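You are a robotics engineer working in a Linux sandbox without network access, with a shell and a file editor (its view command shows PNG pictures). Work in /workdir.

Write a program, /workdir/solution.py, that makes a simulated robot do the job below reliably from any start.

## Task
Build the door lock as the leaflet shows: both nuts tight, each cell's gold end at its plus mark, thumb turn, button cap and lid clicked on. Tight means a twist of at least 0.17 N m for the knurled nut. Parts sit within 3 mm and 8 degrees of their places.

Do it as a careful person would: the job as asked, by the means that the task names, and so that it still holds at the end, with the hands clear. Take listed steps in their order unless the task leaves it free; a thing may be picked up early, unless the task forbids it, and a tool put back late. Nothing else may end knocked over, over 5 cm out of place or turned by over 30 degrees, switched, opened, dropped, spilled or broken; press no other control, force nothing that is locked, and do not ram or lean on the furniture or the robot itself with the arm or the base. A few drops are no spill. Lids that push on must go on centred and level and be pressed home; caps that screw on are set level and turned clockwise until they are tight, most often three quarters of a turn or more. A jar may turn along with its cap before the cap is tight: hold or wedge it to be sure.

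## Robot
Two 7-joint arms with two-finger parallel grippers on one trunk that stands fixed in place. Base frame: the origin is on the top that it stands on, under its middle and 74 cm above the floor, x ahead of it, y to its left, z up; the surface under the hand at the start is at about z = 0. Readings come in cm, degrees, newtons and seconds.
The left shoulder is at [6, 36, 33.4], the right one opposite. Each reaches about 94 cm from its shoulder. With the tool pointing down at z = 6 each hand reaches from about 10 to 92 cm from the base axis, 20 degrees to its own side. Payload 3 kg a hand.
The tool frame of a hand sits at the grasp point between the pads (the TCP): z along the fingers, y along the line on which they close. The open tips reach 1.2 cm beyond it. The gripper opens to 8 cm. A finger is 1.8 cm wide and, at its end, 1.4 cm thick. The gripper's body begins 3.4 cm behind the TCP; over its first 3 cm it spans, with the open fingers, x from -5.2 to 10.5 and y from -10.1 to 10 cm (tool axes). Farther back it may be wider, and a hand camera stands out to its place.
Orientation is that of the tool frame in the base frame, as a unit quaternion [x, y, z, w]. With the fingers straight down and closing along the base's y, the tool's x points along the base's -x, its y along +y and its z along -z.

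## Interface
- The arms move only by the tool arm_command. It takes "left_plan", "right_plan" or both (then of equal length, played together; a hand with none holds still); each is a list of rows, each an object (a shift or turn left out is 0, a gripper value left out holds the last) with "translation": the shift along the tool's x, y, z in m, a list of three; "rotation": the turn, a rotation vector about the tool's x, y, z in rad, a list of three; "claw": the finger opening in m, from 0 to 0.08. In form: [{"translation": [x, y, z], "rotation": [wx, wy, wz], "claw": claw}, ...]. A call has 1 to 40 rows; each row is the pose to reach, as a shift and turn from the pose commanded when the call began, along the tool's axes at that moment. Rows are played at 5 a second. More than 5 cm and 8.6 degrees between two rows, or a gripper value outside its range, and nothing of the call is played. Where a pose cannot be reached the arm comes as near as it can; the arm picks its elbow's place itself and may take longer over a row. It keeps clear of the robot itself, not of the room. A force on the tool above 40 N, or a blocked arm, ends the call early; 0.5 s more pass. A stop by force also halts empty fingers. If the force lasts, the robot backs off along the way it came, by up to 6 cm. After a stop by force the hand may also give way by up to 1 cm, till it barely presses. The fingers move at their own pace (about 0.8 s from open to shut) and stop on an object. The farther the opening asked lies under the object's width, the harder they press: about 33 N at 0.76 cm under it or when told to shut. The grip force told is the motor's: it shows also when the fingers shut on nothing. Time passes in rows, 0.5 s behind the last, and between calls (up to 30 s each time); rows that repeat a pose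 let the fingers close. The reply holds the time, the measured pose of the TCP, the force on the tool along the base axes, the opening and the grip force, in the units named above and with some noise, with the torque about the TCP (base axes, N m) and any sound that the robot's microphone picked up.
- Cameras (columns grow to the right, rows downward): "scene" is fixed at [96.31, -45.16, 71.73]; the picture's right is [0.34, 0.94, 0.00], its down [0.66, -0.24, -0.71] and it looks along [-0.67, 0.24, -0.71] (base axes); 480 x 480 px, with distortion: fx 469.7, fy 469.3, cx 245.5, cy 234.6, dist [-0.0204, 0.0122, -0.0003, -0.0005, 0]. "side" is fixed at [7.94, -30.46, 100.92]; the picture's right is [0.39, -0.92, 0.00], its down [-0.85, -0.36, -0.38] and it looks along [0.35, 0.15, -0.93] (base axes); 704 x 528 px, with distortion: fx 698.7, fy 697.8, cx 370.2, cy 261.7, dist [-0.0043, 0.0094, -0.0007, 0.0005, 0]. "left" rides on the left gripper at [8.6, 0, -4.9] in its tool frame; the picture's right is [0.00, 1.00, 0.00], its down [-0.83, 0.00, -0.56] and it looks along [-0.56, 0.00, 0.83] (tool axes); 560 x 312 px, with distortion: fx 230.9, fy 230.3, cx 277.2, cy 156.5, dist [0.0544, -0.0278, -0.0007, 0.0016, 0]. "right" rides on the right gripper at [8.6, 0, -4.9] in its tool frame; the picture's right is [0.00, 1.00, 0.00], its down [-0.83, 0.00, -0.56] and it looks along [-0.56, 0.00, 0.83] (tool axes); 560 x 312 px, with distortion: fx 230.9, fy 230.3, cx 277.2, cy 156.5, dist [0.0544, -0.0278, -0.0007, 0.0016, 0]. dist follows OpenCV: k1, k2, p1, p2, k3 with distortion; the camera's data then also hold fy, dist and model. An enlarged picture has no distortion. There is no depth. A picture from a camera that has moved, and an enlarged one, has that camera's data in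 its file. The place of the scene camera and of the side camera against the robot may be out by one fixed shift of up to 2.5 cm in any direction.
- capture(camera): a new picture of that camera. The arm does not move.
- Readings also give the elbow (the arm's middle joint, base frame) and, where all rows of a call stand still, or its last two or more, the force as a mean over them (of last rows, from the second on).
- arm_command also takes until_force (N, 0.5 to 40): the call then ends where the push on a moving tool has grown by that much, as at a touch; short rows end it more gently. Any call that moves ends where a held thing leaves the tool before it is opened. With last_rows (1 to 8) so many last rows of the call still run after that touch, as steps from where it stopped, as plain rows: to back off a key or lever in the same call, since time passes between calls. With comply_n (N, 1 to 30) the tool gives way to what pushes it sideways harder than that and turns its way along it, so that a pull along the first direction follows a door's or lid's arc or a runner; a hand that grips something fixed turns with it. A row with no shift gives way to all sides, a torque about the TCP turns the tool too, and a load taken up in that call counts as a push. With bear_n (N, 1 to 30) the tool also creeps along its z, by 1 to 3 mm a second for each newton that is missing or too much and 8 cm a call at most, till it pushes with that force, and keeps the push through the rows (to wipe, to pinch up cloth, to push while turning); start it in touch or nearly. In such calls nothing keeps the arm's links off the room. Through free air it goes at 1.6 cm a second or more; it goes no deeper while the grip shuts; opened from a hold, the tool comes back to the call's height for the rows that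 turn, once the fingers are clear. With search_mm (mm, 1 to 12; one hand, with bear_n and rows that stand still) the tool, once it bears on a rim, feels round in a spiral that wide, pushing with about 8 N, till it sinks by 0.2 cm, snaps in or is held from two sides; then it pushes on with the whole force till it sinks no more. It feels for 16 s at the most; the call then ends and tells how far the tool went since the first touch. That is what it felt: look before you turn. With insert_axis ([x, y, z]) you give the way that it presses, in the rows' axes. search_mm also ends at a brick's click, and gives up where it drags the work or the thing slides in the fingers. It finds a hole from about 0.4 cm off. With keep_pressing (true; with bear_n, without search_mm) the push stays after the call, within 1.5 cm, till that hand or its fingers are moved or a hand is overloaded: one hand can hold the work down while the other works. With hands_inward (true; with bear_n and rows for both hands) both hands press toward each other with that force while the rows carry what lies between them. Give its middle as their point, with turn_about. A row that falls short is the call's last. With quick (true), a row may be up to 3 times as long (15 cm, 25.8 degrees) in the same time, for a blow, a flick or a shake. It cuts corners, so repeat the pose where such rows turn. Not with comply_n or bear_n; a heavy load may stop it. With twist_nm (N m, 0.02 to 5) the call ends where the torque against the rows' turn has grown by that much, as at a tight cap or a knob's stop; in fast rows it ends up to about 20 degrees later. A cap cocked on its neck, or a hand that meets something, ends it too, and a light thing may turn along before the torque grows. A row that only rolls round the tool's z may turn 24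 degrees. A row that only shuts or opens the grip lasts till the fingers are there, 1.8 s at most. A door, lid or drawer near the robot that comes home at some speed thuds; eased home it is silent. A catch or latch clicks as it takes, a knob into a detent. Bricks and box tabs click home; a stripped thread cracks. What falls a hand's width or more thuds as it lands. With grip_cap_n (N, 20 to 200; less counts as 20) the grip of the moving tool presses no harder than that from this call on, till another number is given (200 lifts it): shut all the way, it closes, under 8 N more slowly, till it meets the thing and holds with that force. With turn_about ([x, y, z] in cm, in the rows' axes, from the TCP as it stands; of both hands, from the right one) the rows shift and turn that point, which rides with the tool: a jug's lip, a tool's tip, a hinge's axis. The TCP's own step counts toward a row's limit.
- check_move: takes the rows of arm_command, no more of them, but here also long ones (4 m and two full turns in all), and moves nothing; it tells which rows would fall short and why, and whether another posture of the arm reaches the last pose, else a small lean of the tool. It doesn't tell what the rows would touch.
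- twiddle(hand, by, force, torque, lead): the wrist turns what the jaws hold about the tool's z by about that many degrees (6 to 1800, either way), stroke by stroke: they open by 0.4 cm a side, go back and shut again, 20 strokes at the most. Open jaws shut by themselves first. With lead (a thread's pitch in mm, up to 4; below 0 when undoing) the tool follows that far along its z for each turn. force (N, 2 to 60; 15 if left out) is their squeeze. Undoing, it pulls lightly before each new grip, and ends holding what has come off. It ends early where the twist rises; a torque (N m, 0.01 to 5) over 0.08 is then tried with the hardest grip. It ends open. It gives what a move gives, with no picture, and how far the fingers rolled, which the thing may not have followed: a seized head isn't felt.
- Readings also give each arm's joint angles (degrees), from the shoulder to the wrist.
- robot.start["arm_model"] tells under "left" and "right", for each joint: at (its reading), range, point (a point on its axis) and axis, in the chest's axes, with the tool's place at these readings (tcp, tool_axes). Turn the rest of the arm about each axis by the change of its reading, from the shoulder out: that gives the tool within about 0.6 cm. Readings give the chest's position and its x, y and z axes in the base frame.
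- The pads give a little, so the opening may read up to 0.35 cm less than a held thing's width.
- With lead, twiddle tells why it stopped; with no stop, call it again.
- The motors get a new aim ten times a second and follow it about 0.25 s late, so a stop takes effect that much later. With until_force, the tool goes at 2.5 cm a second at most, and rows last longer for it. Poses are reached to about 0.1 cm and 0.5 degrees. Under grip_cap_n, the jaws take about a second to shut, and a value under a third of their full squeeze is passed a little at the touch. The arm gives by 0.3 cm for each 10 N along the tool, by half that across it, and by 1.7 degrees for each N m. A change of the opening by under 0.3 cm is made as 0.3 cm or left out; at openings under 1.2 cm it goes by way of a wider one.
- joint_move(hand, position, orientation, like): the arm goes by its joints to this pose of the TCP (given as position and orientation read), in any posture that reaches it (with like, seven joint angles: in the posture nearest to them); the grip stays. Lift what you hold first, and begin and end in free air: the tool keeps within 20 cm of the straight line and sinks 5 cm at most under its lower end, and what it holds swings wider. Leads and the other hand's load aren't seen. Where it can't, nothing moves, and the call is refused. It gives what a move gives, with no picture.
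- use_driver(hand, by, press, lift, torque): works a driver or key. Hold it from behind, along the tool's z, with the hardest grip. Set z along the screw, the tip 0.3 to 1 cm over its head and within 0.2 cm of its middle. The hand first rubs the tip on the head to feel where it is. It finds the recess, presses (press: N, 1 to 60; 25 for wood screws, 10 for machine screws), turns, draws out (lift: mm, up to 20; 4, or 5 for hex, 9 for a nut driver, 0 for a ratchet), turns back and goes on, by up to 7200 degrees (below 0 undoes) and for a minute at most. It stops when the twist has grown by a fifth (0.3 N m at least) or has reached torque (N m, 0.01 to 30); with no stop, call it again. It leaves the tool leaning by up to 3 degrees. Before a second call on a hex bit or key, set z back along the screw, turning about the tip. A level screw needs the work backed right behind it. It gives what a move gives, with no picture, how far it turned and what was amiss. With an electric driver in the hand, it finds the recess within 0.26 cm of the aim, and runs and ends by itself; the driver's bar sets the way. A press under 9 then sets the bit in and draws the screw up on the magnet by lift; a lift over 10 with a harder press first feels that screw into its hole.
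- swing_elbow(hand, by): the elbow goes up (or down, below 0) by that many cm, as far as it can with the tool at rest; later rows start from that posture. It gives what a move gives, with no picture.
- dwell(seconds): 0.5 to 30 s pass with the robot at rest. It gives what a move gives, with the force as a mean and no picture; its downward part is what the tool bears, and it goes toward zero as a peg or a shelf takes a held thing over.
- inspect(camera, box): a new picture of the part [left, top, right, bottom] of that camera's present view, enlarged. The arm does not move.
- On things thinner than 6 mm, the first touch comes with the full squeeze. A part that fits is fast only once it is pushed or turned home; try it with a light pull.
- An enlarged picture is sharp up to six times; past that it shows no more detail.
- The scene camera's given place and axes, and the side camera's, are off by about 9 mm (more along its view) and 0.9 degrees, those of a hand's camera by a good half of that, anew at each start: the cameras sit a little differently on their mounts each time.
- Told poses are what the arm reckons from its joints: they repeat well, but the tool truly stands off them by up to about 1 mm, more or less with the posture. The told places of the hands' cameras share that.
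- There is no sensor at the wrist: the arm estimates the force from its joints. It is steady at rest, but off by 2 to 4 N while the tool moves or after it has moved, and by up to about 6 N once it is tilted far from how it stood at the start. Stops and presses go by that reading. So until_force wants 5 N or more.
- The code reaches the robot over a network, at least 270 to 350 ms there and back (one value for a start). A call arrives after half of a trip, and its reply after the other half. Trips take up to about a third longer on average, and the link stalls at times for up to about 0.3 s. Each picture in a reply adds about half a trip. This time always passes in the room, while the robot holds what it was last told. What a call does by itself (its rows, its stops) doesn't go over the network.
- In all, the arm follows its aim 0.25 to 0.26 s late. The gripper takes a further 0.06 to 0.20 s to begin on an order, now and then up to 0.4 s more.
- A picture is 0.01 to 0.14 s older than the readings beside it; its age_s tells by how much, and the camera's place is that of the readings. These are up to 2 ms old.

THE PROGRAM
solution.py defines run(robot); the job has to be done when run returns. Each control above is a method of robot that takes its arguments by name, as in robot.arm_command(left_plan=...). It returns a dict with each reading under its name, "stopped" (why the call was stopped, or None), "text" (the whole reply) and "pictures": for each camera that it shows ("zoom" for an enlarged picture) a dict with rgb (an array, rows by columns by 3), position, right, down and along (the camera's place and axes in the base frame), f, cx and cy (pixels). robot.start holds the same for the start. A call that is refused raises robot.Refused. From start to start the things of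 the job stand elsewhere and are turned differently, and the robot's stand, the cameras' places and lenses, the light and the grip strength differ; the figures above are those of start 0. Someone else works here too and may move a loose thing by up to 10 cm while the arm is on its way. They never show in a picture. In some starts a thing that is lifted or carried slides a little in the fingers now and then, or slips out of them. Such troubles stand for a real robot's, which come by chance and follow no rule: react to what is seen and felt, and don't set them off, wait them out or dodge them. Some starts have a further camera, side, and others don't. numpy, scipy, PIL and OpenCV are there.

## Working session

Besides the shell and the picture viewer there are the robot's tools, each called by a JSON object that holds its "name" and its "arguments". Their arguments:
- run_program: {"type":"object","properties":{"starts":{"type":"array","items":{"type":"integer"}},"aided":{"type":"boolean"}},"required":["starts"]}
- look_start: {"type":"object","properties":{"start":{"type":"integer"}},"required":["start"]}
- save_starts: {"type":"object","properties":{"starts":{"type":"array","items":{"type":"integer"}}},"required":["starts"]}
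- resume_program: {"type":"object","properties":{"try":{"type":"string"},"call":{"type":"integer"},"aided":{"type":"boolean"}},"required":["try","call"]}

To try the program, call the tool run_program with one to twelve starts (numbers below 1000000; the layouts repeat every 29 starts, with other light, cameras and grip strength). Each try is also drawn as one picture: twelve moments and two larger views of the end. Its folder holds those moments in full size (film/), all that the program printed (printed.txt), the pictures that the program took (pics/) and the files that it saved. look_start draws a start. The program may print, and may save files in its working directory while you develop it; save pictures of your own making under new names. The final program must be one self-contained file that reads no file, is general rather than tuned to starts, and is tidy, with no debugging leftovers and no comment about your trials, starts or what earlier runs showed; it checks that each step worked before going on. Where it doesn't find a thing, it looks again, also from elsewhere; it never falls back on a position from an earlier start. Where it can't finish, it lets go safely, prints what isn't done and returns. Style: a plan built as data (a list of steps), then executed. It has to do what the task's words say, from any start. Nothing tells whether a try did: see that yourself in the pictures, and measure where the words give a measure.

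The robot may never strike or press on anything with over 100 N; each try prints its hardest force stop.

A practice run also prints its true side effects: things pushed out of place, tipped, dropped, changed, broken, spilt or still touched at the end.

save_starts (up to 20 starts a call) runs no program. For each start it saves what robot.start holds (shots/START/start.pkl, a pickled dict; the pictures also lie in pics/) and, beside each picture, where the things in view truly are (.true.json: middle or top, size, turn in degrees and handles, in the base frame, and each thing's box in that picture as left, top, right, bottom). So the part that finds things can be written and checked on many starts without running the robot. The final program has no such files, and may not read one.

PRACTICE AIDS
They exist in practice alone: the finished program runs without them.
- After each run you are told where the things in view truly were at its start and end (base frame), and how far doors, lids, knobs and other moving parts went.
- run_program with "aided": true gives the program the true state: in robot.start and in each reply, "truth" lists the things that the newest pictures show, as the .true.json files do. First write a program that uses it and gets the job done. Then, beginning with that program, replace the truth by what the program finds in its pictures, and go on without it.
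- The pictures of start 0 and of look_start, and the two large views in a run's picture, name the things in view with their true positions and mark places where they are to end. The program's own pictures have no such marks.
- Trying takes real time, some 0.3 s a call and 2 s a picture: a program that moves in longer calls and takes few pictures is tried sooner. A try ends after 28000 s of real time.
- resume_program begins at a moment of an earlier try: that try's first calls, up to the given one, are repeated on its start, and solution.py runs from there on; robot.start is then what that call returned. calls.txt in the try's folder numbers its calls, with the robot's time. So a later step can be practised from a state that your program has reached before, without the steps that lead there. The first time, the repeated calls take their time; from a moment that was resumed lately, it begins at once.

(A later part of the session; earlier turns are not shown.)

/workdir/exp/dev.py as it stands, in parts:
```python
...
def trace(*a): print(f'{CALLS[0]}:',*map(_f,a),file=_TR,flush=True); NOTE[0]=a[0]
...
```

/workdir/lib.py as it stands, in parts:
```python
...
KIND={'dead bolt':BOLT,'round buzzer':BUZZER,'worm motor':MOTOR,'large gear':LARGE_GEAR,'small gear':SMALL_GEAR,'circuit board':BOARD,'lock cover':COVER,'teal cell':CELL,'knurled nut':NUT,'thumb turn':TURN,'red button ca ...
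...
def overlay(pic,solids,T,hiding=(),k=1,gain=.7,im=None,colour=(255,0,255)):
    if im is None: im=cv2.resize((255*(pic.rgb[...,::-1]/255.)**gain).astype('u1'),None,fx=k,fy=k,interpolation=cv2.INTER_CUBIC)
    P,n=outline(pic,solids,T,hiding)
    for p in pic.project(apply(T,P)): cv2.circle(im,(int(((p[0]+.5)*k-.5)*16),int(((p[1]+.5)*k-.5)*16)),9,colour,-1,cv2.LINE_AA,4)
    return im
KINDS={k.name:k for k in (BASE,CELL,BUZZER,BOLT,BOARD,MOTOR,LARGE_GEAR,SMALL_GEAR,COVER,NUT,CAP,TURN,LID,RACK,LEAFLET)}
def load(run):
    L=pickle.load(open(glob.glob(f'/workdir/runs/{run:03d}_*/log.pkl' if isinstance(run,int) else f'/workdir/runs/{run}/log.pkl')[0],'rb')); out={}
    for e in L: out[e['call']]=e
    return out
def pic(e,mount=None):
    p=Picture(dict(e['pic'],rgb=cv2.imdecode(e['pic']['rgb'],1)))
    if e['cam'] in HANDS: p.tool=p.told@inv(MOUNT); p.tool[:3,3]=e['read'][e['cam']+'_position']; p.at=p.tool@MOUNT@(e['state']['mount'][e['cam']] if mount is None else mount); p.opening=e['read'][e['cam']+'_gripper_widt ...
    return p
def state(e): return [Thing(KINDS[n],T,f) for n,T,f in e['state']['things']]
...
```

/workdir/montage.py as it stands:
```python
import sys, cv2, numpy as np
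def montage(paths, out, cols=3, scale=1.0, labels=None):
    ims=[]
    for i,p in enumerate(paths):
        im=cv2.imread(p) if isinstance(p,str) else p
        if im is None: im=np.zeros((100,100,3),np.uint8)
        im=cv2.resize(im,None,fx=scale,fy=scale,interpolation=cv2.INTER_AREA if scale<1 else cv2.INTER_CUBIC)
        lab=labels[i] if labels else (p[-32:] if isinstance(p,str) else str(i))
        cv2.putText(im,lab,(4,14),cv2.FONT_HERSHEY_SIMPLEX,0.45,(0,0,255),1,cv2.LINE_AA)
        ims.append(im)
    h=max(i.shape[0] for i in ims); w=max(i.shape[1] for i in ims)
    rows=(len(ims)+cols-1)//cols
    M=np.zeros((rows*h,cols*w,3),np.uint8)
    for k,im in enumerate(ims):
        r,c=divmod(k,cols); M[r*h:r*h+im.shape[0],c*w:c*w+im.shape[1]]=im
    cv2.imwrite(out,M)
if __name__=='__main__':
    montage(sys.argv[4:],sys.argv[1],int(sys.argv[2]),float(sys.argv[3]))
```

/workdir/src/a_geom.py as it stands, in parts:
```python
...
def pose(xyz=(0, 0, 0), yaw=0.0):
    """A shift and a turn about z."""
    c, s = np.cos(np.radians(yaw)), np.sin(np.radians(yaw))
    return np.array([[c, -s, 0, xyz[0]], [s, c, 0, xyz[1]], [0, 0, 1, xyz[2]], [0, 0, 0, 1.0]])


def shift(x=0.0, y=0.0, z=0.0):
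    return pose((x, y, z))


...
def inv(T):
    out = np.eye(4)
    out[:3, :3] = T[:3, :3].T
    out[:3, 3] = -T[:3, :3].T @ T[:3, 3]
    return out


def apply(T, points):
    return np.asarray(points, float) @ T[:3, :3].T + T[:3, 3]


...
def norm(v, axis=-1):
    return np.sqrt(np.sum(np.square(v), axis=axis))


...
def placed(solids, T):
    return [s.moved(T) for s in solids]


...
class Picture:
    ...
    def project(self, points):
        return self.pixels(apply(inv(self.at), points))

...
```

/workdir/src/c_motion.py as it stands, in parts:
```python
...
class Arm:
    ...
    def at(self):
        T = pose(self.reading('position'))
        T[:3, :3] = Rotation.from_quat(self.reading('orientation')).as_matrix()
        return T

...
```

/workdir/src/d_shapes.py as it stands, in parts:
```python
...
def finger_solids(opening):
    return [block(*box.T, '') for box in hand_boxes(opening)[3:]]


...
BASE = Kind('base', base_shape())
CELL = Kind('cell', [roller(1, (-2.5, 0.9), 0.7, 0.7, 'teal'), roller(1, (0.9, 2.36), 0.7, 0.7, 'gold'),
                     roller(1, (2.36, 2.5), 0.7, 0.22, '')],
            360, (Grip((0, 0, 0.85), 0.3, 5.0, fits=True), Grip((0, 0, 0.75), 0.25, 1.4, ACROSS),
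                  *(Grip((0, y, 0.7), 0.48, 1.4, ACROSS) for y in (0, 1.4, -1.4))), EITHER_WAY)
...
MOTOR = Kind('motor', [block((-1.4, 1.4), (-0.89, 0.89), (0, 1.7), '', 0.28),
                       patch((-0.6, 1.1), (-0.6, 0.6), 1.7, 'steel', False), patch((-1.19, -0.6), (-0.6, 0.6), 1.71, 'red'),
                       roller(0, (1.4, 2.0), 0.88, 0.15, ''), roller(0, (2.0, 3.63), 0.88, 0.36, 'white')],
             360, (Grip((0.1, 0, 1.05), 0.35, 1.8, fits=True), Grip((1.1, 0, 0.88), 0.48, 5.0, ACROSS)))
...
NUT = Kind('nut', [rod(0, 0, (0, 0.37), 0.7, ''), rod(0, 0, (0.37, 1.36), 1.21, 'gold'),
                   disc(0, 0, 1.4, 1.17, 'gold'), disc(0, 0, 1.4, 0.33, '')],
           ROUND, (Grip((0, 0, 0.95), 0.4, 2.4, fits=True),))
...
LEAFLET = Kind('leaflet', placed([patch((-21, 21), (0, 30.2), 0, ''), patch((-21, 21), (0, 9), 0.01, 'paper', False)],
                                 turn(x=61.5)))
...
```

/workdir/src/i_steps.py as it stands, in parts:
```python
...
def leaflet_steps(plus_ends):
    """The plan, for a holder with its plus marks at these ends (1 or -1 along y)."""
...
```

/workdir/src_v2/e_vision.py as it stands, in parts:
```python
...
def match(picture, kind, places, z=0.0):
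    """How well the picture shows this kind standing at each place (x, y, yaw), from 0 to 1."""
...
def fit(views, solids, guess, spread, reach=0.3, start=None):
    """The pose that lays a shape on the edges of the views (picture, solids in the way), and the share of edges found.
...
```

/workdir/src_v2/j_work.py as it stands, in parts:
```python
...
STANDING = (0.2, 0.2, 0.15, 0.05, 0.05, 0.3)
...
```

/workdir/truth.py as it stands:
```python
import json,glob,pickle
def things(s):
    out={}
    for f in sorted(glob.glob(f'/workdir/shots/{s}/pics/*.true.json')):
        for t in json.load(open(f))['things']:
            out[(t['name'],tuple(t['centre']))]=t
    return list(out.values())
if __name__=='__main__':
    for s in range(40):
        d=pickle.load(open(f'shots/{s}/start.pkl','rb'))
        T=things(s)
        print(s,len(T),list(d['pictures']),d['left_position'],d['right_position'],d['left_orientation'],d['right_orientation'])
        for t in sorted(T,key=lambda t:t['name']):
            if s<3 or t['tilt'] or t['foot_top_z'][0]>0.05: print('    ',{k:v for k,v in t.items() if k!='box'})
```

```bash
cd /workdir && python -c "import mujoco; print(mujoco.__version__)"; grep -c . runs/015_*/trace.txt; grep "DROPPED" runs/015_*/trace.txt | wc -l; grep "heard\|thud" runs/015_*/trace.txt | head
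```

```text
3.10.0
runs/015_start0/trace.txt:323
runs/015_start1/trace.txt:856
runs/015_start16/trace.txt:165
runs/015_start2/trace.txt:219
runs/015_start3/trace.txt:315
runs/015_start5/trace.txt:264
7
runs/015_start16/trace.txt:134:    >> arm_command thud stopped in row 7 (left hand): the held thing left the tool; the commanded pose is now the measured one
runs/015_start16/trace.txt:188:    >> arm_command thud stopped in row 5 (left hand): the held thing left the tool; the commanded pose is now the measured one
```

```bash
cd /workdir && for s in 1 3 5 2; do echo "--- $s"; awk '/== nut/{p=1} /== button|== thumb/{p=0} p' runs/015_start$s/trace.txt | grep -v "examine\|hit\|station\|near\|grip" | cut -c1-170 | head -48; done
```

```text
--- 1
417: == nut direct right 17.90 2.40 0.00 769.60
435:    !! trouble: joint_move was refused: it found no way there; nothing moved
434: REFUSED joint_move joint_move was refused: it found no way there; nothing moved [31.00 -23.09 16.00] [-90.29 93.75 97.35 169.29 -83.47 95.04 -41.00]
439: in hand [0.37 -0.02 0.08 0.00 -0.01 -0.03] 0.56 [0.18 -0.01 0.23 0.08 -3.55 -0.63] 0.66 1.92
441: set down [0.03 0.00 0.14] [-2.20 -0.90 6.00]
443: == nut direct left 3.83 2.40 0.00 827.00
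457:    >> arm_command None stopped in row 5 (left hand): the held thing left the tool; the commanded pose is now the measured one
457:    !! trouble: the left hand did not get where it was sent
457: DROPPED nut [42.67 3.21 12.14] [([33.0, -50.2, 0.0], 0), ([43.6, -2.8, 0.4], 90)]
474:    !! trouble: no hand can look there
486:    !! trouble: no hand can look there
489:    !! trouble: no hand can look there
495:    !! trouble: no hand can look there
523:    !! trouble: joint_move was refused: it found no way there; nothing moved
522: REFUSED joint_move joint_move was refused: it found no way there; nothing moved [3.50 -27.74 32.05] [109.36 -74.53 -10.24 169.76 -0.50 113.16 19.00]
531:    !! trouble: no hand can look there
537: == nut direct right 22.53 2.40 0.00 992.40
542:    !! trouble: joint_move was refused: it found no way there; nothing moved
541: REFUSED joint_move joint_move was refused: it found no way there; nothing moved [33.06 -50.23 16.00] [-141.39 84.50 98.05 165.21 -80.82 86.73 -105.00]
541: == nut direct right 22.56 2.40 0.00 1004.70
560:    !! trouble: joint_move was refused: it found no way there; nothing moved
559: REFUSED joint_move joint_move was refused: it found no way there; nothing moved [12.68 -51.99 18.00] [70.53 83.18 -95.91 169.00 44.40 94.10 43.32]
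562:    !! trouble: joint_move was refused: it found no way there; nothing moved
561: REFUSED joint_move joint_move was refused: it found no way there; nothing moved [18.32 -15.65 20.39] [55.62 -10.67 -35.98 163.35 42.38 84.90 30.94]
562:    !! trouble: joint_move was refused: it found no way there; nothing moved
561: REFUSED joint_move joint_move was refused: it found no way there; nothing moved [15.05 -11.69 20.97] [30.68 -32.73 18.85 169.00 45.82 71.63 27.45]
567:    !! trouble: joint_move was refused: it found no way there; nothing moved
566: REFUSED joint_move joint_move was refused: it found no way there; nothing moved [31.00 -23.09 16.00] [-90.29 93.75 97.35 169.29 -83.47 95.04 19.00]
568:    !! trouble: joint_move was refused: it found no way there; nothing moved
567: REFUSED joint_move joint_move was refused: it found no way there; nothing moved [46.43 -1.61 32.61] [-5.94 -6.17 55.41 128.19 -40.29 57.06 25.96]
568:    !! trouble: joint_move was refused: it found no way there; nothing moved
567: REFUSED joint_move joint_move was refused: it found no way there; nothing moved [42.88 -3.25 76.98] [19.27 -31.32 18.10 107.16 -8.46 46.78 37.07]
570: in hand [0.06 -0.01 -0.06 -0.00 0.02 -0.08] 0.96 [0.09 -0.01 -0.08 -0.14 0.58 -0.03] 0.94 2.00
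572: set down [0.02 -0.06 0.02] [-3.40 -1.80 4.50]
574: == nut direct left 3.80 2.40 0.00 1085.70
577:    !! trouble: joint_move was refused: it found no way there; nothing moved
576: REFUSED joint_move joint_move was refused: it found no way there; nothing moved [4.36 -61.99 68.85] [-104.16 -59.37 3.07 121.86 7.02 85.14 -3.68]
592: in hand [0.07 0.00 -0.06 0.00 0.02 0.03] 1.00 [0.09 0.00 -0.07 0.12 0.31 -0.07] 1.00 2.05
593: host [-0.02 0.07 -0.01 0.00 0.01 0.16] 0.60
594: over seat [-0.01 -0.02 0.04 0.10 -0.04 -0.02] [0.00 0.00 -2.80]
595: down True [-0.00 -0.06 0.37] [0.30 0.00 -0.40]
596:    >> arm_command None stopped in row 3 (left hand): it sank and bears again, or is held from two sides; the commanded pose is now the measured one
596: searched [-0.14 0.13 0.06] [1.40 -1.40 0.30]
597: in hand [-0.03 0.01 0.01 -0.00 0.01 0.10] 1.00 [-0.01 0.00 -0.00 -0.12 0.24 0.42] 1.00 2.05
599: twiddle [0.12 -0.18 -0.26] 720.00 5 [-0.40 -0.30 -4.10] 3.27 0
601: twiddle [0.08 -0.14 -0.20] 521.00 6 [0.40 -1.40 -2.60] 5.27 0
603: twiddle [0.08 -0.08 -0.51] 720.00 5 [-0.30 -1.10 -2.00] 3.16 0
605:    >> twiddle None the twist at the wrist rose to the torque asked for
--- 3
416: == nut direct left 3.97 2.40 0.00 725.60
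433: in hand [0.07 0.01 0.01 0.00 0.02 0.01] 1.00 [0.09 0.01 0.00 0.01 0.43 -0.12] 1.00 1.95
434: host [-0.01 0.01 -0.04 0.01 -0.00 0.06] 0.68
435: over seat [-0.06 -0.02 0.02 0.00 0.02 -0.22] [0.10 2.00 -2.20]
436: down True [-0.04 -0.01 0.28] [0.70 1.60 -1.00]
437:    >> arm_command None stopped in row 3 (left hand): it sank and bears again, or is held from two sides; the commanded pose is now the measured one
437: searched [-0.07 0.09 0.03] [1.50 0.70 -1.80]
438: in hand [-0.02 0.00 0.02 -0.00 0.02 0.16] 0.99 [0.01 0.00 -0.00 -0.12 0.51 0.15] 1.00 1.95
440: twiddle [0.15 -0.11 -0.14] 720.00 5 [-0.10 0.00 -2.00] 3.17 0
442: twiddle [0.11 -0.11 -0.47] 720.00 5 [1.30 1.60 -2.20] 3.17 0
444:    >> twiddle None the twist at the wrist rose to the torque asked for
444: twiddle [0.14 -0.10 -0.66] 692.00 6 [0.20 1.70 -3.80] 3.17 1
446:    >> twiddle None the twist at the wrist rose to the torque asked for
446: twiddle [0.02 -0.10 -0.57] 2.00 2 [-1.20 0.00 -2.60] 3.17 2
448: seated [0.03 0.04 0.04 0.02 -1.03 0.38] 0.87 1.00 1.00 TRUE [-0.08 0.02 0.00] 7 tilt 0
448: == nut direct right 5.16 2.40 0.00 940.20
462:    >> arm_command None stopped in row 3 (right hand): the held thing left the tool; the commanded pose is now the measured one
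462:    !! trouble: the right hand did not get where it was sent
462: DROPPED nut [50.23 -34.07 8.54] [([31.2, -15.6, 5.0], 0), ([50.5, -33.9, 0.0], 0)]
467: == nut direct right 5.16 2.40 0.00 971.80
479: in hand [0.09 -0.00 0.02 -0.01 0.01 0.10] 1.00 [0.10 -0.00 0.02 -0.24 0.19 0.23] 1.00 1.95
480: host [-0.02 -0.02 -0.04 -0.00 0.00 0.03] 0.83
481: over seat [-0.03 -0.02 -0.04 0.16 0.20 -0.18] [1.70 0.60 0.90]
482: down True [0.02 -0.02 0.33] [1.30 -0.60 -0.10]
483:    >> arm_command None stopped in row 3 (right hand): it sank and bears again, or is held from two sides; the commanded pose is now the measured one
483: searched [-0.11 0.04 0.08] [2.00 -0.10 0.60]
484: in hand [0.05 0.00 0.01 -0.01 -0.00 0.11] 1.00 [0.05 -0.00 0.01 -0.28 0.01 0.32] 1.00 1.95
486: twiddle [0.11 -0.06 -0.29] 720.00 5 [2.00 0.30 -0.90] 3.17 0
488: twiddle [0.10 -0.02 -0.48] 720.00 6 [2.00 -0.70 -0.50] 3.17 0
490: twiddle [0.06 -0.03 -0.67] 720.00 6 [2.90 0.00 -0.40] 3.17 0
492:    >> twiddle None the twist at the wrist rose to the torque asked for
492: twiddle [0.01 0.01 -0.56] 2.00 2 [1.80 -1.30 0.30] 3.17 1
494:    >> twiddle None the twist at the wrist rose to the torque asked for
494: twiddle [0.13 -0.08 -0.60] 95.00 4 [1.40 -0.30 -0.60] 3.20 1
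496:    >> twiddle None the twist at the wrist rose to the torque asked for
496: twiddle [0.10 -0.08 -0.65] 49.00 2 [2.00 -0.40 0.80] 3.17 2
498: seated [-0.01 -0.13 0.12 -0.13 0.39 -0.27] 0.91 1.00 1.00 TRUE [-0.03 0.03 0.00] 4 tilt 0
--- 5
--- 2
```

```bash
cd /workdir && sed -n 430,440p runs/015_start3/calls.txt | cut -c1-200; cat > solution.py <<'E'
import numpy as np
def run(robot):
    h='left'
    def go(rows,**k):
        r=robot.arm_command(**{h+'_plan':rows},**k)
        n=[t for t in r.get('truth',[]) if t['name']=='knurled nut']
        print(np.round(r[h+'_position'],2),np.round(r[h+'_force'],1),np.round(r[h+'_ft_torque'],2),r[h+'_gripper_width'],r.get('heard'),r['stopped'] and r['stopped'][:60],[(t['centre'],t.get('tilt')) for t in n if t['centre'][2]>3]); return r
    go([{}]*2)
    for k in range(14):
        r=go([{'translation':[0,0,0.0008]}]*3)
        if abs(r[h+'_force'][2])>16: break
    for k in range(4):
        go([{'rotation':[0,0,np.radians(8*i)]} for i in (1,2,3,3,3)])
E
```

```text
430 755.9 s arm_command
431 760.6 s joint_move
432 762.1 s arm_command
433 762.4 s inspect
434 762.9 s capture
435 764.3 s arm_command
436 766.6 s arm_command
437 772.4 s arm_command
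438 772.7 s inspect
439 774.0 s arm_command
440 814.3 s twiddle
```

{"name": "resume_program", "arguments": {"try": "015_start3", "call": 435, "aided": true}}

```text
start 3: the program ran to its end; ended at 793 s after 19 calls; force stops 1, the hardest at 40 N; side effects: dl nut1 is still touched; picture: runs/018_start3/film.png
truly, at the start (base frame, cm): dead bolt middle [30.8, -29.8, 0.7], turned -49.0 degrees; round buzzer middle [50.1, -40.6, 0.7], turned -43.0 degrees; worm motor middle [33.1, 8.4, 0.9], turned 131.0 degrees; large gear middle [18.9, 19.6, 0.8], turned 84.0 degrees; small gear middle [36.2, -8.4, 0.8], turned -33.0 degrees; circuit board middle [12.3, -23.3, 0.8], turned 77.0 degrees; lock cover middle [65.8, -31.5, 2.3], turned -5.0 degrees; teal cell middle [20.3, -1.2, 0.7], turned 82.0 degrees; teal cell middle [15.0, -5.9, 0.7], turned 78.0 degrees; teal cell middle [41.0, 4.9, 0.7], turned -176.0 degrees; teal cell middle [37.0, -2.3, 1.2], turned -45.0 degrees; knurled nut middle [48.2, -18.7, 0.7], turned -37.0 degrees; knurled nut middle [50.5, -34.1, 0.7], turned -94.0 degrees; thumb turn middle [58.1, -15.0, 1.1], turned 91.0 degrees; red button cap middle [45.8, -27.5, 0.6], turned -56.0 degrees; battery lid middle [43.8, -6.1, 1.6], turned -48.0 degrees
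truly, at the end (base frame, cm): dead bolt middle [35.7, -24.2, 2.3], turned -46.0 degrees; worm motor middle [35.1, -15.7, 2.5], turned -44.0 degrees; large gear middle [35.0, -18.8, 3.0], turned 138.0 degrees; small gear middle [37.5, -20.3, 3.0], turned 126.0 degrees; circuit board middle [30.0, -19.6, 3.0], turned -45.0 degrees; lock cover middle [34.4, -19.5, 3.9], turned -45.0 degrees; teal cell middle [26.2, -11.5, 2.3], turned 135.0 degrees; teal cell middle [28.8, -13.8, 2.3], turned 135.0 degrees; teal cell middle [27.5, -12.5, 2.3], turned -45.0 degrees; teal cell middle [24.9, -10.2, 2.3], turned -45.0 degrees; knurled nut middle [31.1, -16.0, 6.6], turned 17.0 degrees; knurled nut middle [50.5, -34.1, 0.7], turned -94.0 degrees; thumb turn middle [58.1, -15.0, 1.1], turned 91.0 degrees; red button cap middle [45.8, -27.5, 0.6], turned -56.0 degrees; battery lid middle [43.8, -6.1, 1.6], turned -48.0 degrees; cell rest middle [32.9, 1.8, 0.5], turned -45.0 degrees
[ 31.17 -15.67   8.01] [ 0.2  2.  -1.8] [-0.04 -0.13  0.05] 1.95 None None [([31.3, -15.8, 6.9], 0)]
[ 31.17 -15.67   8.01] [ 0.1  1.8 -2. ] [-0.01 -0.13  0.06] 1.95 None None [([31.3, -15.8, 6.9], 0)]
[ 31.18 -15.67   7.9 ] [-0.3  0.5 -0.6] [0.21 0.01 0.09] 1.95 None None [([31.3, -15.8, 6.8], 0)]
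[ 31.18 -15.65   7.78] [-0.9  0.3 -1. ] [ 0.03 -0.06  0.03] 1.95 None None [([31.3, -15.8, 6.7], 0)]
[ 31.18 -15.67   7.66] [-1.2  1.1 -0.8] [-0.06 -0.18  0.16] 1.95 None None [([31.3, -15.8, 6.6], 0)]
[ 31.18 -15.67   7.66] [-1.   1.2 -0.9] [-0.06 -0.15  0.17] 1.95 None None [([31.3, -15.8, 6.6], 0)]
[ 31.19 -15.69   7.66] [-1.4  1.4  2. ] [-0.04 -0.16  0.17] 1.95 None None [([31.3, -15.8, 6.6], 0)]
[ 31.18 -15.68   7.66] [0.  0.6 3.9] [-0.06 -0.2   0.15] 1.95 None None [([31.3, -15.8, 6.6], 0)]
[ 31.18 -15.68   7.66] [-0.4  1.5  5.9] [-0.04 -0.18  0.16] 1.95 None None [([31.3, -15.8, 6.6], 0)]
[ 31.17 -15.68   7.66] [-0.7  1.5  6. ] [-0.03 -0.2   0.16] 1.95 None None [([31.3, -15.8, 6.6], 0)]
[ 31.17 -15.69   7.66] [-0.8  2.6  8.4] [-0.03 -0.17  0.17] 1.95 None None [([31.3, -15.8, 6.6], 0)]
[ 31.17 -15.69   7.66] [-2.1  1.3  9.9] [-0.03 -0.18  0.17] 1.95 None None [([31.3, -15.8, 6.6], 0)]
[ 31.19 -15.72   7.65] [-1.8  3.1 12. ] [-0.04 -0.22  0.13] 1.95 None None [([31.3, -15.8, 6.6], 1)]
[ 31.19 -15.74   7.65] [-2.3  2.  11.8] [-0.07 -0.18  0.14] 1.95 None None [([31.3, -15.8, 6.6], 1)]
[ 31.22 -15.77   7.62] [-2.4  2.2 13.3] [-0.01 -0.19  0.16] 1.95 None None [([31.3, -15.8, 6.6], 2)]
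[ 31.24 -15.83   7.59] [-0.5  2.5 13.3] [-0.18  0.09  0.33] 1.95 None None [([31.3, -15.9, 6.6], 5)]
[ 31.21 -15.85   7.58] [-2.8 -0.1 13.4] [0.07 0.17 0.01] 1.95 None None [([31.2, -15.9, 6.6], 5)]
[ 31.16 -15.88   7.59] [ 0.4 -2.  11.1] [ 0.02  0.36 -0.02] 1.95 None None [([31.1, -16.0, 6.6], 5)]
[ 31.12 -15.91   7.6 ] [-2.9 -0.9 13.1] [0.14 0.09 0.15] 1.95 None None [([31.1, -16.0, 6.6], 5)]
```

```bash
cd /workdir && cat > solution.py <<'E'
import numpy as np
def run(robot):
    h='right'
    def go(rows,**k):
        r=robot.arm_command(**{h+'_plan':rows},**k)
        n=[t for t in r.get('truth',[]) if t['name']=='knurled nut']
        print(np.round(r[h+'_position'],2),np.round(r[h+'_force'],1),np.round(r[h+'_ft_torque'],2),r[h+'_gripper_width'],r.get('heard'),r['stopped'] and r['stopped'][:160],[(t['centre'],t.get('tilt')) for t in n if t['centre'][2]>3],r['t']); return r
    r=go([{}]*2); print(r['right_orientation'])
    r=go([{}]*3,bear_n=6,search_mm=3); print(r['text'][-500:])
    go([{}]*2)
E
```

```text
(no output)
```

{"name": "resume_program", "arguments": {"try": "015_start0", "call": 384, "aided": true}}

```text
start 0: the program ran to its end; ended at 698 s after 3 calls; force stops 2, the hardest at 64 N; side effects: dl nut2 is still touched; picture: runs/019_start0/film.png
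truly, at the start (base frame, cm): dead bolt middle [28.7, -31.3, 0.7], turned -139.0 degrees; round buzzer middle [45.9, -28.9, 0.7], turned -72.0 degrees; worm motor middle [10.7, 4.1, 0.9], turned -37.0 degrees; large gear middle [14.5, -2.9, 0.8], turned -180.0 degrees; small gear middle [14.2, 10.2, 0.8], turned 46.0 degrees; circuit board middle [12.3, -10.2, 0.8], turned -30.0 degrees; lock cover middle [49.5, -51.3, 2.3], turned -156.0 degrees; teal cell middle [32.4, 13.5, 0.7], turned -160.0 degrees; teal cell middle [38.0, 8.2, 0.7], turned -147.0 degrees; teal cell middle [45.6, 0.3, 0.7], turned 60.0 degrees; teal cell middle [36.4, -1.3, 1.2], turned -53.0 degrees; knurled nut middle [51.1, -37.2, 0.7], turned 109.0 degrees; knurled nut middle [65.9, -31.8, 0.7], turned 31.0 degrees; thumb turn middle [49.8, -24.8, 1.1], turned 134.0 degrees; red button cap middle [52.4, -29.4, 0.6], turned 50.0 degrees; battery lid middle [43.4, -10.4, 1.6], turned -41.0 degrees
truly, at the end (base frame, cm): dead bolt middle [35.8, -24.2, 2.3], turned -45.0 degrees; round buzzer middle [39.2, -18.2, 2.3], turned -73.0 degrees; worm motor middle [35.1, -15.7, 2.5], turned -44.0 degrees; large gear middle [35.1, -18.7, 3.0], turned -77.0 degrees; small gear middle [37.5, -20.3, 3.0], turned 149.0 degrees; circuit board middle [30.0, -19.6, 3.0], turned -45.0 degrees; lock cover middle [34.4, -19.5, 3.9], turned -45.0 degrees; teal cell middle [28.8, -14.0, 2.3], turned 135.0 degrees; teal cell middle [27.5, -12.6, 2.3], turned -46.0 degrees; teal cell middle [26.2, -11.4, 2.3], turned 135.0 degrees; teal cell middle [25.0, -10.1, 2.3], turned -45.0 degrees; knurled nut middle [51.1, -37.2, 0.7], turned 109.0 degrees; knurled nut middle [31.2, -15.6, 6.4], turned 9.0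 degrees; thumb turn middle [49.8, -24.8, 1.1], turned 134.0 degrees; red button cap middle [52.4, -29.4, 0.6], turned 50.0 degrees; battery lid middle [43.4, -10.4, 1.6], turned -41.0 degrees
[ 31.35 -15.57   7.6 ] [ 0.1 -0.4  0.6] [ 0.03  0.13 -0.12] 2.09 None None [([31.4, -15.6, 6.6], 1)] 679.0
[0.126, 0.992, 0.0, 0.002]
[ 31.13 -15.59   7.17] [ 5.4  2.2 -0.3] [-0.01  0.07 -0.15] 1.96 None None [([31.2, -15.6, 6.4], 0)] 696.2
, 2.2, -0.3]
right_mean force: [1.11, 0.5, 6.01]
right_ft_torque: [-0.01, 0.07, -0.15]
right_gripper_width: 1.96
right_grip_force: 33.3
right_joint angles: [86.7, 3.9, -42.7, 168.4, 17.0, 9.0, 41.9]
right_elbow: [12.11, -28.22, 64.49]
right joints allow a turn about the tool's z of: [110.0, -260.0]
the right tool went since the first touch: [-0.24, -0.03, -0.44]
chest position: [-0.0, 0.0, 33.39]
chest axes: [[1.0, 0.0, 0.0], [0.0, 1.0, 0.0], [0.0, 0.0, 1.0]]
stops so far: 2, the hardest at 64 N
[ 31.13 -15.59   7.16] [ 5.7  2.5 -1. ] [-0.01  0.07 -0.15] 1.96 None None [([31.2, -15.6, 6.4], 0)] 697.5
```

```bash
cd /workdir && cat > t_rel.py <<'E'
from lib import *
import re
def events(run):
    L=load(run); T=open(f'runs/{run}/trace.txt').read().split('\n'); ev=[]; cur=None
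    for l in T:
        m=re.match(r'(\d+): (.*)',l)
        if not m: continue
        c,r=int(m[1]),m[2]
        if r.startswith('== '):
            n=re.match(r'== (.*) (direct|relay)',r); cur=dict(kind=KINDS[n[1]],direct=n[2]=='direct')
        elif cur is None: continue
        elif r.startswith('near'): cur['near']=c
        elif r.startswith('grip'): cur['grip']=c
        elif r.startswith('host') and 'host' not in cur: cur['host']=c
        elif r.startswith('seated') and 'host' in cur: cur['seated']=c; ev.append(cur); cur=None
    return L,ev
NAME={v:k for k,v in KIND.items()}
def tru(e,kind,near):
    c=[t for t in e['read']['truth'] if t['name']==NAME[kind]]
    t=min(c,key=lambda t:norm(np.array(t['centre'])-near)); T=pose(t['centre'],t['yaw'])@shift(z=-t['size'][2]/2)
    return T@shift(-1.12) if kind is MOTOR else T
if __name__=='__main__':
  rows={}
  for run in sys.argv[1:]:
    L,ev=events(run)
    for v in ev:
        k=v['kind']; eh,eb,es,en=L[v['host']-1],L[v['host']],L[v['seated']],L[v['near']]
        ph,pb=pic(eh),pic(eb); th=state(eh); me=min((t for t in th if t.kind is k and not t.fitted),key=lambda t:norm((t.at-ph.tool)[:3,3]))
        # state logged before thing.at is set? it is set just before the picture
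        hide=lambda p,w:[s for t in th if t is not w and norm(t.xy-w.xy)<25 for s in t.solids]+placed(finger_solids(p.opening),p.tool)
        hold=inv(me.at)@ph.tool; S=placed(k.solids,inv(hold))
        tp=tru(eh,k,ph.tool[:3,3]); ts=tru(es,k,ph.tool[:3,3]); R=ph.tool[:3,:3]
        free,e1=fit([(ph,hide(ph,me))],S,ph.tool,(0.5,0.1,0.5,.1,.1,2),.55); tight,e2=fit([(ph,hide(ph,me))],S,ph.tool,(0.5,0.1,0.005,.1,.1,2),.55)
        base=next(t for t in th if t.kind is BASE)
        seen,e3=fit([(pb,hide(pb,base))],BASE.solids,base.at,STANDING)
        steps=[s for s in leaflet_steps((1,1,1,1)) if s.kind is k]; st=min(steps,key=lambda s:norm((base.at@s.seat-ts)[:2,3]))
        o=[R.T@((f@inv(hold))-tp)[:3,3] for f in (free,tight)]+[R.T@(b@st.seat-ts)[:3,3] for b in (seen,base.at)]
        rows.setdefault(k.name,[]).append(np.concatenate(o))
        print(run,k.name.ljust(11),*[np.array2string(x,precision=2,floatmode='fixed',sign=' ',suppress_small=True) for x in o],f'{e1:.2f} {e2:.2f} {e3:.2f}') if k in (NUT,) else 0
  np.set_printoptions(precision=2,suppress=True,floatmode='fixed',sign=' ',linewidth=200)
  print('kind n | free-true | tight-true | seen seat-true | base seat-true | rel free-seen | rel tight-seen')
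  for k,r in rows.items():
    r=np.array(r); m=np.median(r,0); print(k.ljust(11),len(r),m[:3],m[3:6],m[6:9],m[9:11],(r[:,:2]-r[:,6:8]).mean(0),(r[:,:2]-r[:,6:8]).std(0),(r[:,3:5]-r[:,6:8]).mean(0),(r[:,3:5]-r[:,6:8]).std(0))
E
python t_rel.py 015_start0 015_start1 015_start3 015_start5 015_start2 015_start16
```

```text
015_start0 nut         [ 0.12  0.11  0.01] [ 0.03  0.11  0.06] [-0.00  0.09 -0.01] [ 0.04  0.03  0.00] 1.00 1.00 0.68
015_start0 nut         [ 0.28 -0.04  0.33] [ 0.45 -0.05  0.20] [-0.08 -0.21  0.06] [-0.01 -0.05  0.00] 0.70 0.71 0.69
015_start1 nut         [ 0.13  0.06  0.00] [ 0.03  0.06  0.06] [-0.00  0.08  0.01] [ 0.01  0.00 -0.00] 1.00 1.00 0.60
015_start3 nut         [ 0.20 -0.01  0.01] [ 0.22 -0.01  0.00] [ 0.08 -0.03  0.04] [ 0.07 -0.04  0.00] 1.00 1.00 0.68
015_start3 nut         [ 0.24 -0.05  0.02] [ 0.28 -0.06 -0.01] [ 0.06  0.00  0.04] [ 0.04  0.01  0.00] 1.00 1.00 0.83
kind n | free-true | tight-true | seen seat-true | base seat-true | rel free-seen | rel tight-seen
cell        22 [ 0.10 -0.01  0.03] [ 0.15 -0.01 -0.01] [ 0.07  0.03  0.06] [ 0.01  0.02] [ 0.03 -0.03] [ 0.07  0.09] [ 0.08 -0.02] [ 0.10  0.09]
buzzer      4 [ 0.04 -0.01  0.08] [ 0.11 -0.02  0.02] [ 0.05 -0.04  0.11] [ 0.00  0.02] [-0.02  0.01] [ 0.04  0.05] [ 0.07  0.00] [ 0.02  0.05]
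bolt        4 [ 0.11  0.00  0.00] [ 0.04 -0.01  0.04] [ 0.10 -0.03  0.07] [ 0.11 -0.02] [-0.01  0.05] [ 0.05  0.04] [-0.07  0.05] [ 0.05  0.05]
board       4 [ 0.05 -0.01  0.10] [ 0.12 -0.02  0.04] [ 0.07  0.01  0.08] [-0.02  0.06] [-0.00 -0.02] [ 0.03  0.05] [ 0.05 -0.03] [ 0.04  0.05]
motor       3 [ 0.02 -0.07  0.04] [ 0.08 -0.06 -0.02] [ 0.10  0.01  0.09] [ 0.06  0.00] [-0.02 -0.06] [ 0.08  0.02] [-0.00 -0.06] [ 0.02  0.02]
large gear  3 [ 0.05  0.02  0.07] [ 0.08  0.02  0.07] [ 0.04  0.03  0.03] [ 0.00 -0.01] [ 0.02  0.02] [ 0.02  0.05] [ 0.01  0.02] [ 0.05  0.04]
small gear  3 [ 0.07 -0.03  0.00] [ 0.07 -0.03 -0.02] [ 0.04 -0.00  0.02] [-0.01  0.06] [-0.00 -0.02] [ 0.10  0.01] [ 0.01 -0.02] [ 0.10  0.01]
cover       3 [ 0.05 -0.04  0.08] [ 0.04  0.03  0.07] [-0.01 -0.03  0.09] [ 0.01  0.00] [ 0.04 -0.02] [ 0.02  0.02] [ 0.05  0.05] [ 0.03  0.09]
nut         5 [ 0.20 -0.01  0.01] [ 0.22 -0.01  0.06] [-0.00  0.00  0.04] [ 0.04  0.00] [ 0.18  0.03] [ 0.09  0.08] [ 0.19  0.03] [ 0.18  0.07]
button cap  1 [ 0.16  0.02  0.05] [ 0.27  0.01 -0.02] [ 0.04 -0.12  0.07] [ 0.10 -0.13] [ 0.12  0.14] [ 0.00  0.00] [ 0.23  0.13] [ 0.00  0.00]
thumb turn  1 [ 0.12 -0.01  0.01] [ 0.13 -0.01  0.01] [ 0.06  0.05  0.04] [ 0.02  0.01] [ 0.06 -0.05] [ 0.00  0.00] [ 0.06 -0.05] [ 0.00  0.00]
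lid         1 [ 0.06  0.05  0.12] [ 0.07  0.05  0.10] [ 0.08  0.03  0.04] [ 0.06 -0.01] [-0.02  0.02] [ 0.00  0.00] [-0.02  0.02] [ 0.00  0.00]
```

```bash
cd /workdir && cat > t_x.py <<'E'
from t_rel import *
ims=[]
for run in ('015_start3','015_start0'):
    L,ev=events(run)
    for v in ev:
        if v['kind'] is NUT:
            for e in (L[v['near']],L[v['host']-1]):
                p=pic(e); me=min((t for t in state(e) if t.kind is NUT and not t.fitted),key=lambda t:norm((t.at-p.tool)[:3,3]))
                F=placed(finger_solids(p.opening),p.tool)
                at,_=fit([(p,F)],NUT.solids,me.at,(.5,.5,.5,.1,.1,2),.5)
                im=overlay(p,NUT.solids,at,F,2); c=(p.project(apply(at,[0,0,.7]))*2).astype(int); ims.append(im[max(0,c[1]-290):c[1]+290,max(0,c[0]-300):c[0]+300])
            break
montage(ims,'view/a.png',2,1,['near','hand']*2)
E
python t_x.py
```

```text
(no output)
```

View /workdir/view/a.png

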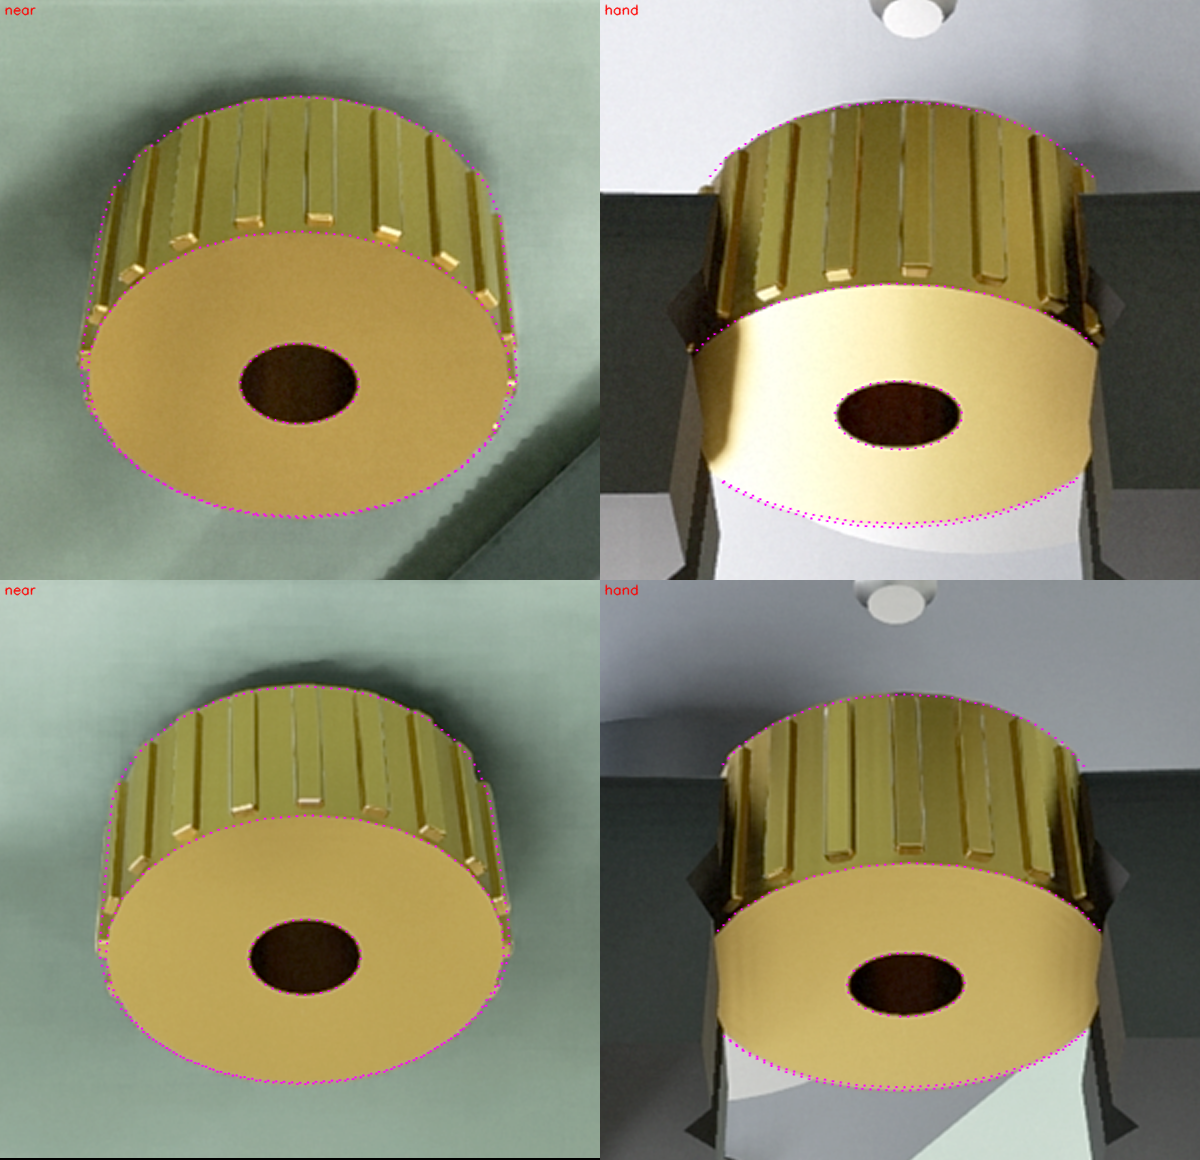

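```bash
cd /workdir && cat > t_scale.py <<'E'
from t_rel import *
rows={}
for run in sys.argv[1:]:
    L=load(run)
    for l in open(f'runs/{run}/trace.txt'):
        m=re.match(r'(\d+): examine (.*?) \[(.*?)\] (\S+) (\S+) (\S+) True TRUE .* tilt 0',l) 
        if m:
            k=KINDS[m[2]]; at=pose([float(x) for x in m[3].split()],float(m[4])); e=L[int(m[1])]
        else:
            m=re.match(r'(\d+): near .* TRUE .* tilt 0',l)
            if not m: continue
            e=L[int(m[1])]
        p=pic(e); th=state(e)
        if not np.any(e['state']['mount'][e['cam']]!=np.eye(4)): continue
        if at[2,3]>.2 and k is not CELL: continue
        F=placed(finger_solids(p.opening),p.tool)+[s for t in th if 1<norm(t.xy-at[:2,3])<14 and t.kind is not LEAFLET for s in t.solids]
        z0=.5 if at[2,3]>.3 else 0
        a,ed=fit([(p,F)],k.solids,at,(3,3,3,.02,.02,5),.3)
        a,ed=fit([(p,F)],k.solids,a,(3,3,3,.02,.02,5),.1)
        if ed>.6: rows.setdefault(k.name,[]).append((p.at[2,3]-z0-k.height,a[2,3]-z0))
for k,r in rows.items():
    r=np.array(r); w=1/(r[:,0]*.004+.03)
    for it in range(5):
        A=np.c_[r[:,0],np.ones(len(r))]; c=np.linalg.lstsq(A*w[:,None],r[:,1]*w,rcond=None)[0]; res=r[:,1]-A@c; w=1/(r[:,0]*.004+.03)/(1+(res/(r[:,0]*.008+.05))**2)
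    print(k.ljust(11),len(r),'scale err %+.1f%%  dz %+.2f'%(100*c[0],c[1]),'near',np.median(r[r[:,0]<12,1]).round(2),(r[:,0]<12).sum(),'mid',np.median(r[(r[:,0]>12)&(r[:,0]<22),1]).round(2),'far',np.median(r[r[:,0]>22,1]).round(2),np.median(r[r[:,0]>22,0]).round(0))
E
python t_scale.py $(ls runs | grep "^01[45]") 2>&1 | grep -v Warn
```

```text
lid         19 scale err +0.9%  dz -0.16 near -0.07 1 mid -0.02 far 0.1 23.0
cell        71 scale err +0.2%  dz -0.07 near -0.06 16 mid -0.03 far -0.02 25.0
small gear  22 scale err +0.5%  dz -0.09 near -0.06 4 mid -0.0 far 0.05 28.0
button cap  18 scale err +0.5%  dz -0.09 near -0.05 3 mid -0.01 far 0.04 25.0
buzzer      34 scale err +0.2%  dz -0.14 near -0.12 8 mid -0.11 far -0.07 31.0
bolt        26 scale err -2.1%  dz +0.09 near -0.07 7 mid -0.35 far -0.44 26.0
board       23 scale err +0.6%  dz -0.10 near -0.07 5 mid -0.03 far 0.09 25.0
large gear  17 scale err +0.3%  dz -0.12 near -0.09 3 mid -0.07 far -0.07 29.0
nut         50 scale err +1.0%  dz -0.06 near 0.02 9 mid 0.13 far 0.26 33.0
motor       29 scale err +3.3%  dz -0.80 near -0.09 4 mid -0.34 far 0.09 25.0
cover       17 scale err +0.2%  dz -0.09 near -0.06 4 mid -0.08 far -0.01 31.0
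thumb turn  12 scale err +0.7%  dz -0.11 near -0.06 1 mid -0.0 far 0.09 32.0
```

```bash
cd /workdir && cat > t_scale2.py <<'E'
from t_rel import *
rows={}
for run in sys.argv[1:]:
    L=load(run); last=None
    for l in open(f'runs/{run}/trace.txt'):
        m=re.match(r'(\d+): examine (.*?) \[(.*?)\] (\S+) (\S+) (\S+) True TRUE .* tilt 0',l) 
        if m: k=KINDS[m[2]]; at=pose([float(x) for x in m[3].split()],float(m[4])); last=L[int(m[1])]; continue
        m=re.match(r'(\d+): near .* TRUE .* tilt 0',l)
        if not m or last is None: continue
        out=[]; z0=.5 if at[2,3]>.3 else 0; top=np.array([0,0,k.height*(.5 if k in (CELL,MOTOR) else 1)])
        for e in (last,L[int(m[1])]):
            p=pic(e); th=state(e)
            F=placed(finger_solids(p.opening),p.tool)+[s for t in th if 1<norm(t.xy-at[:2,3])<14 and t.kind is not LEAFLET for s in t.solids]
            a,ed=fit([(p,F)],k.solids,at,(3,3,3,.02,.02,5),.3); a,ed=fit([(p,F)],k.solids,a,(3,3,3,.02,.02,5),.1)
            out.append((p.at[:3,3],apply(a,top)-p.at[:3,3]))
        (c1,r1),(c2,r2)=out; s=np.linalg.lstsq(np.c_[r1,-r2],c2-c1,rcond=None)[0]
        rows.setdefault(k.name,[]).append((s[0]-1,s[1]-1,(c2+s[1]*r2)[2]-z0-top[2]))
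np.set_printoptions(precision=3,suppress=True,floatmode='fixed',sign=' ')
for k,r in rows.items(): r=np.array(r); print(k.ljust(11),len(r),np.median(r,0),r.std(0))
E
python t_scale2.py $(ls runs | grep "^015") 2>&1 | grep -v Warn
```

```text
cell        16 [ 0.003  0.011 -0.134] [ 0.009  0.008  0.077]
buzzer      9 [ 0.002  0.004 -0.160] [ 0.006  0.008  0.111]
bolt        7 [-0.015 -0.003 -0.061] [ 0.010  0.007  0.035]
board       5 [ 0.007  0.007 -0.096] [ 0.004  0.005  0.055]
motor       9 [-0.015 -0.011 -0.103] [ 0.020  0.021  0.163]
large gear  3 [ 0.002  0.005 -0.135] [ 0.002  0.004  0.041]
small gear  4 [ 0.007  0.012 -0.147] [ 0.002  0.005  0.048]
cover       4 [ 0.001  0.002 -0.099] [ 0.003  0.005  0.027]
nut         9 [ 0.013  0.020 -0.120] [ 0.002  0.002  0.025]
button cap  3 [ 0.002  0.002 -0.057] [ 0.002  0.004  0.025]
thumb turn  1 [ 0.004  0.003 -0.085] [ 0.000  0.000  0.000]
lid         1 [ 0.012  0.022 -0.246] [ 0.000  0.000  0.000]
```

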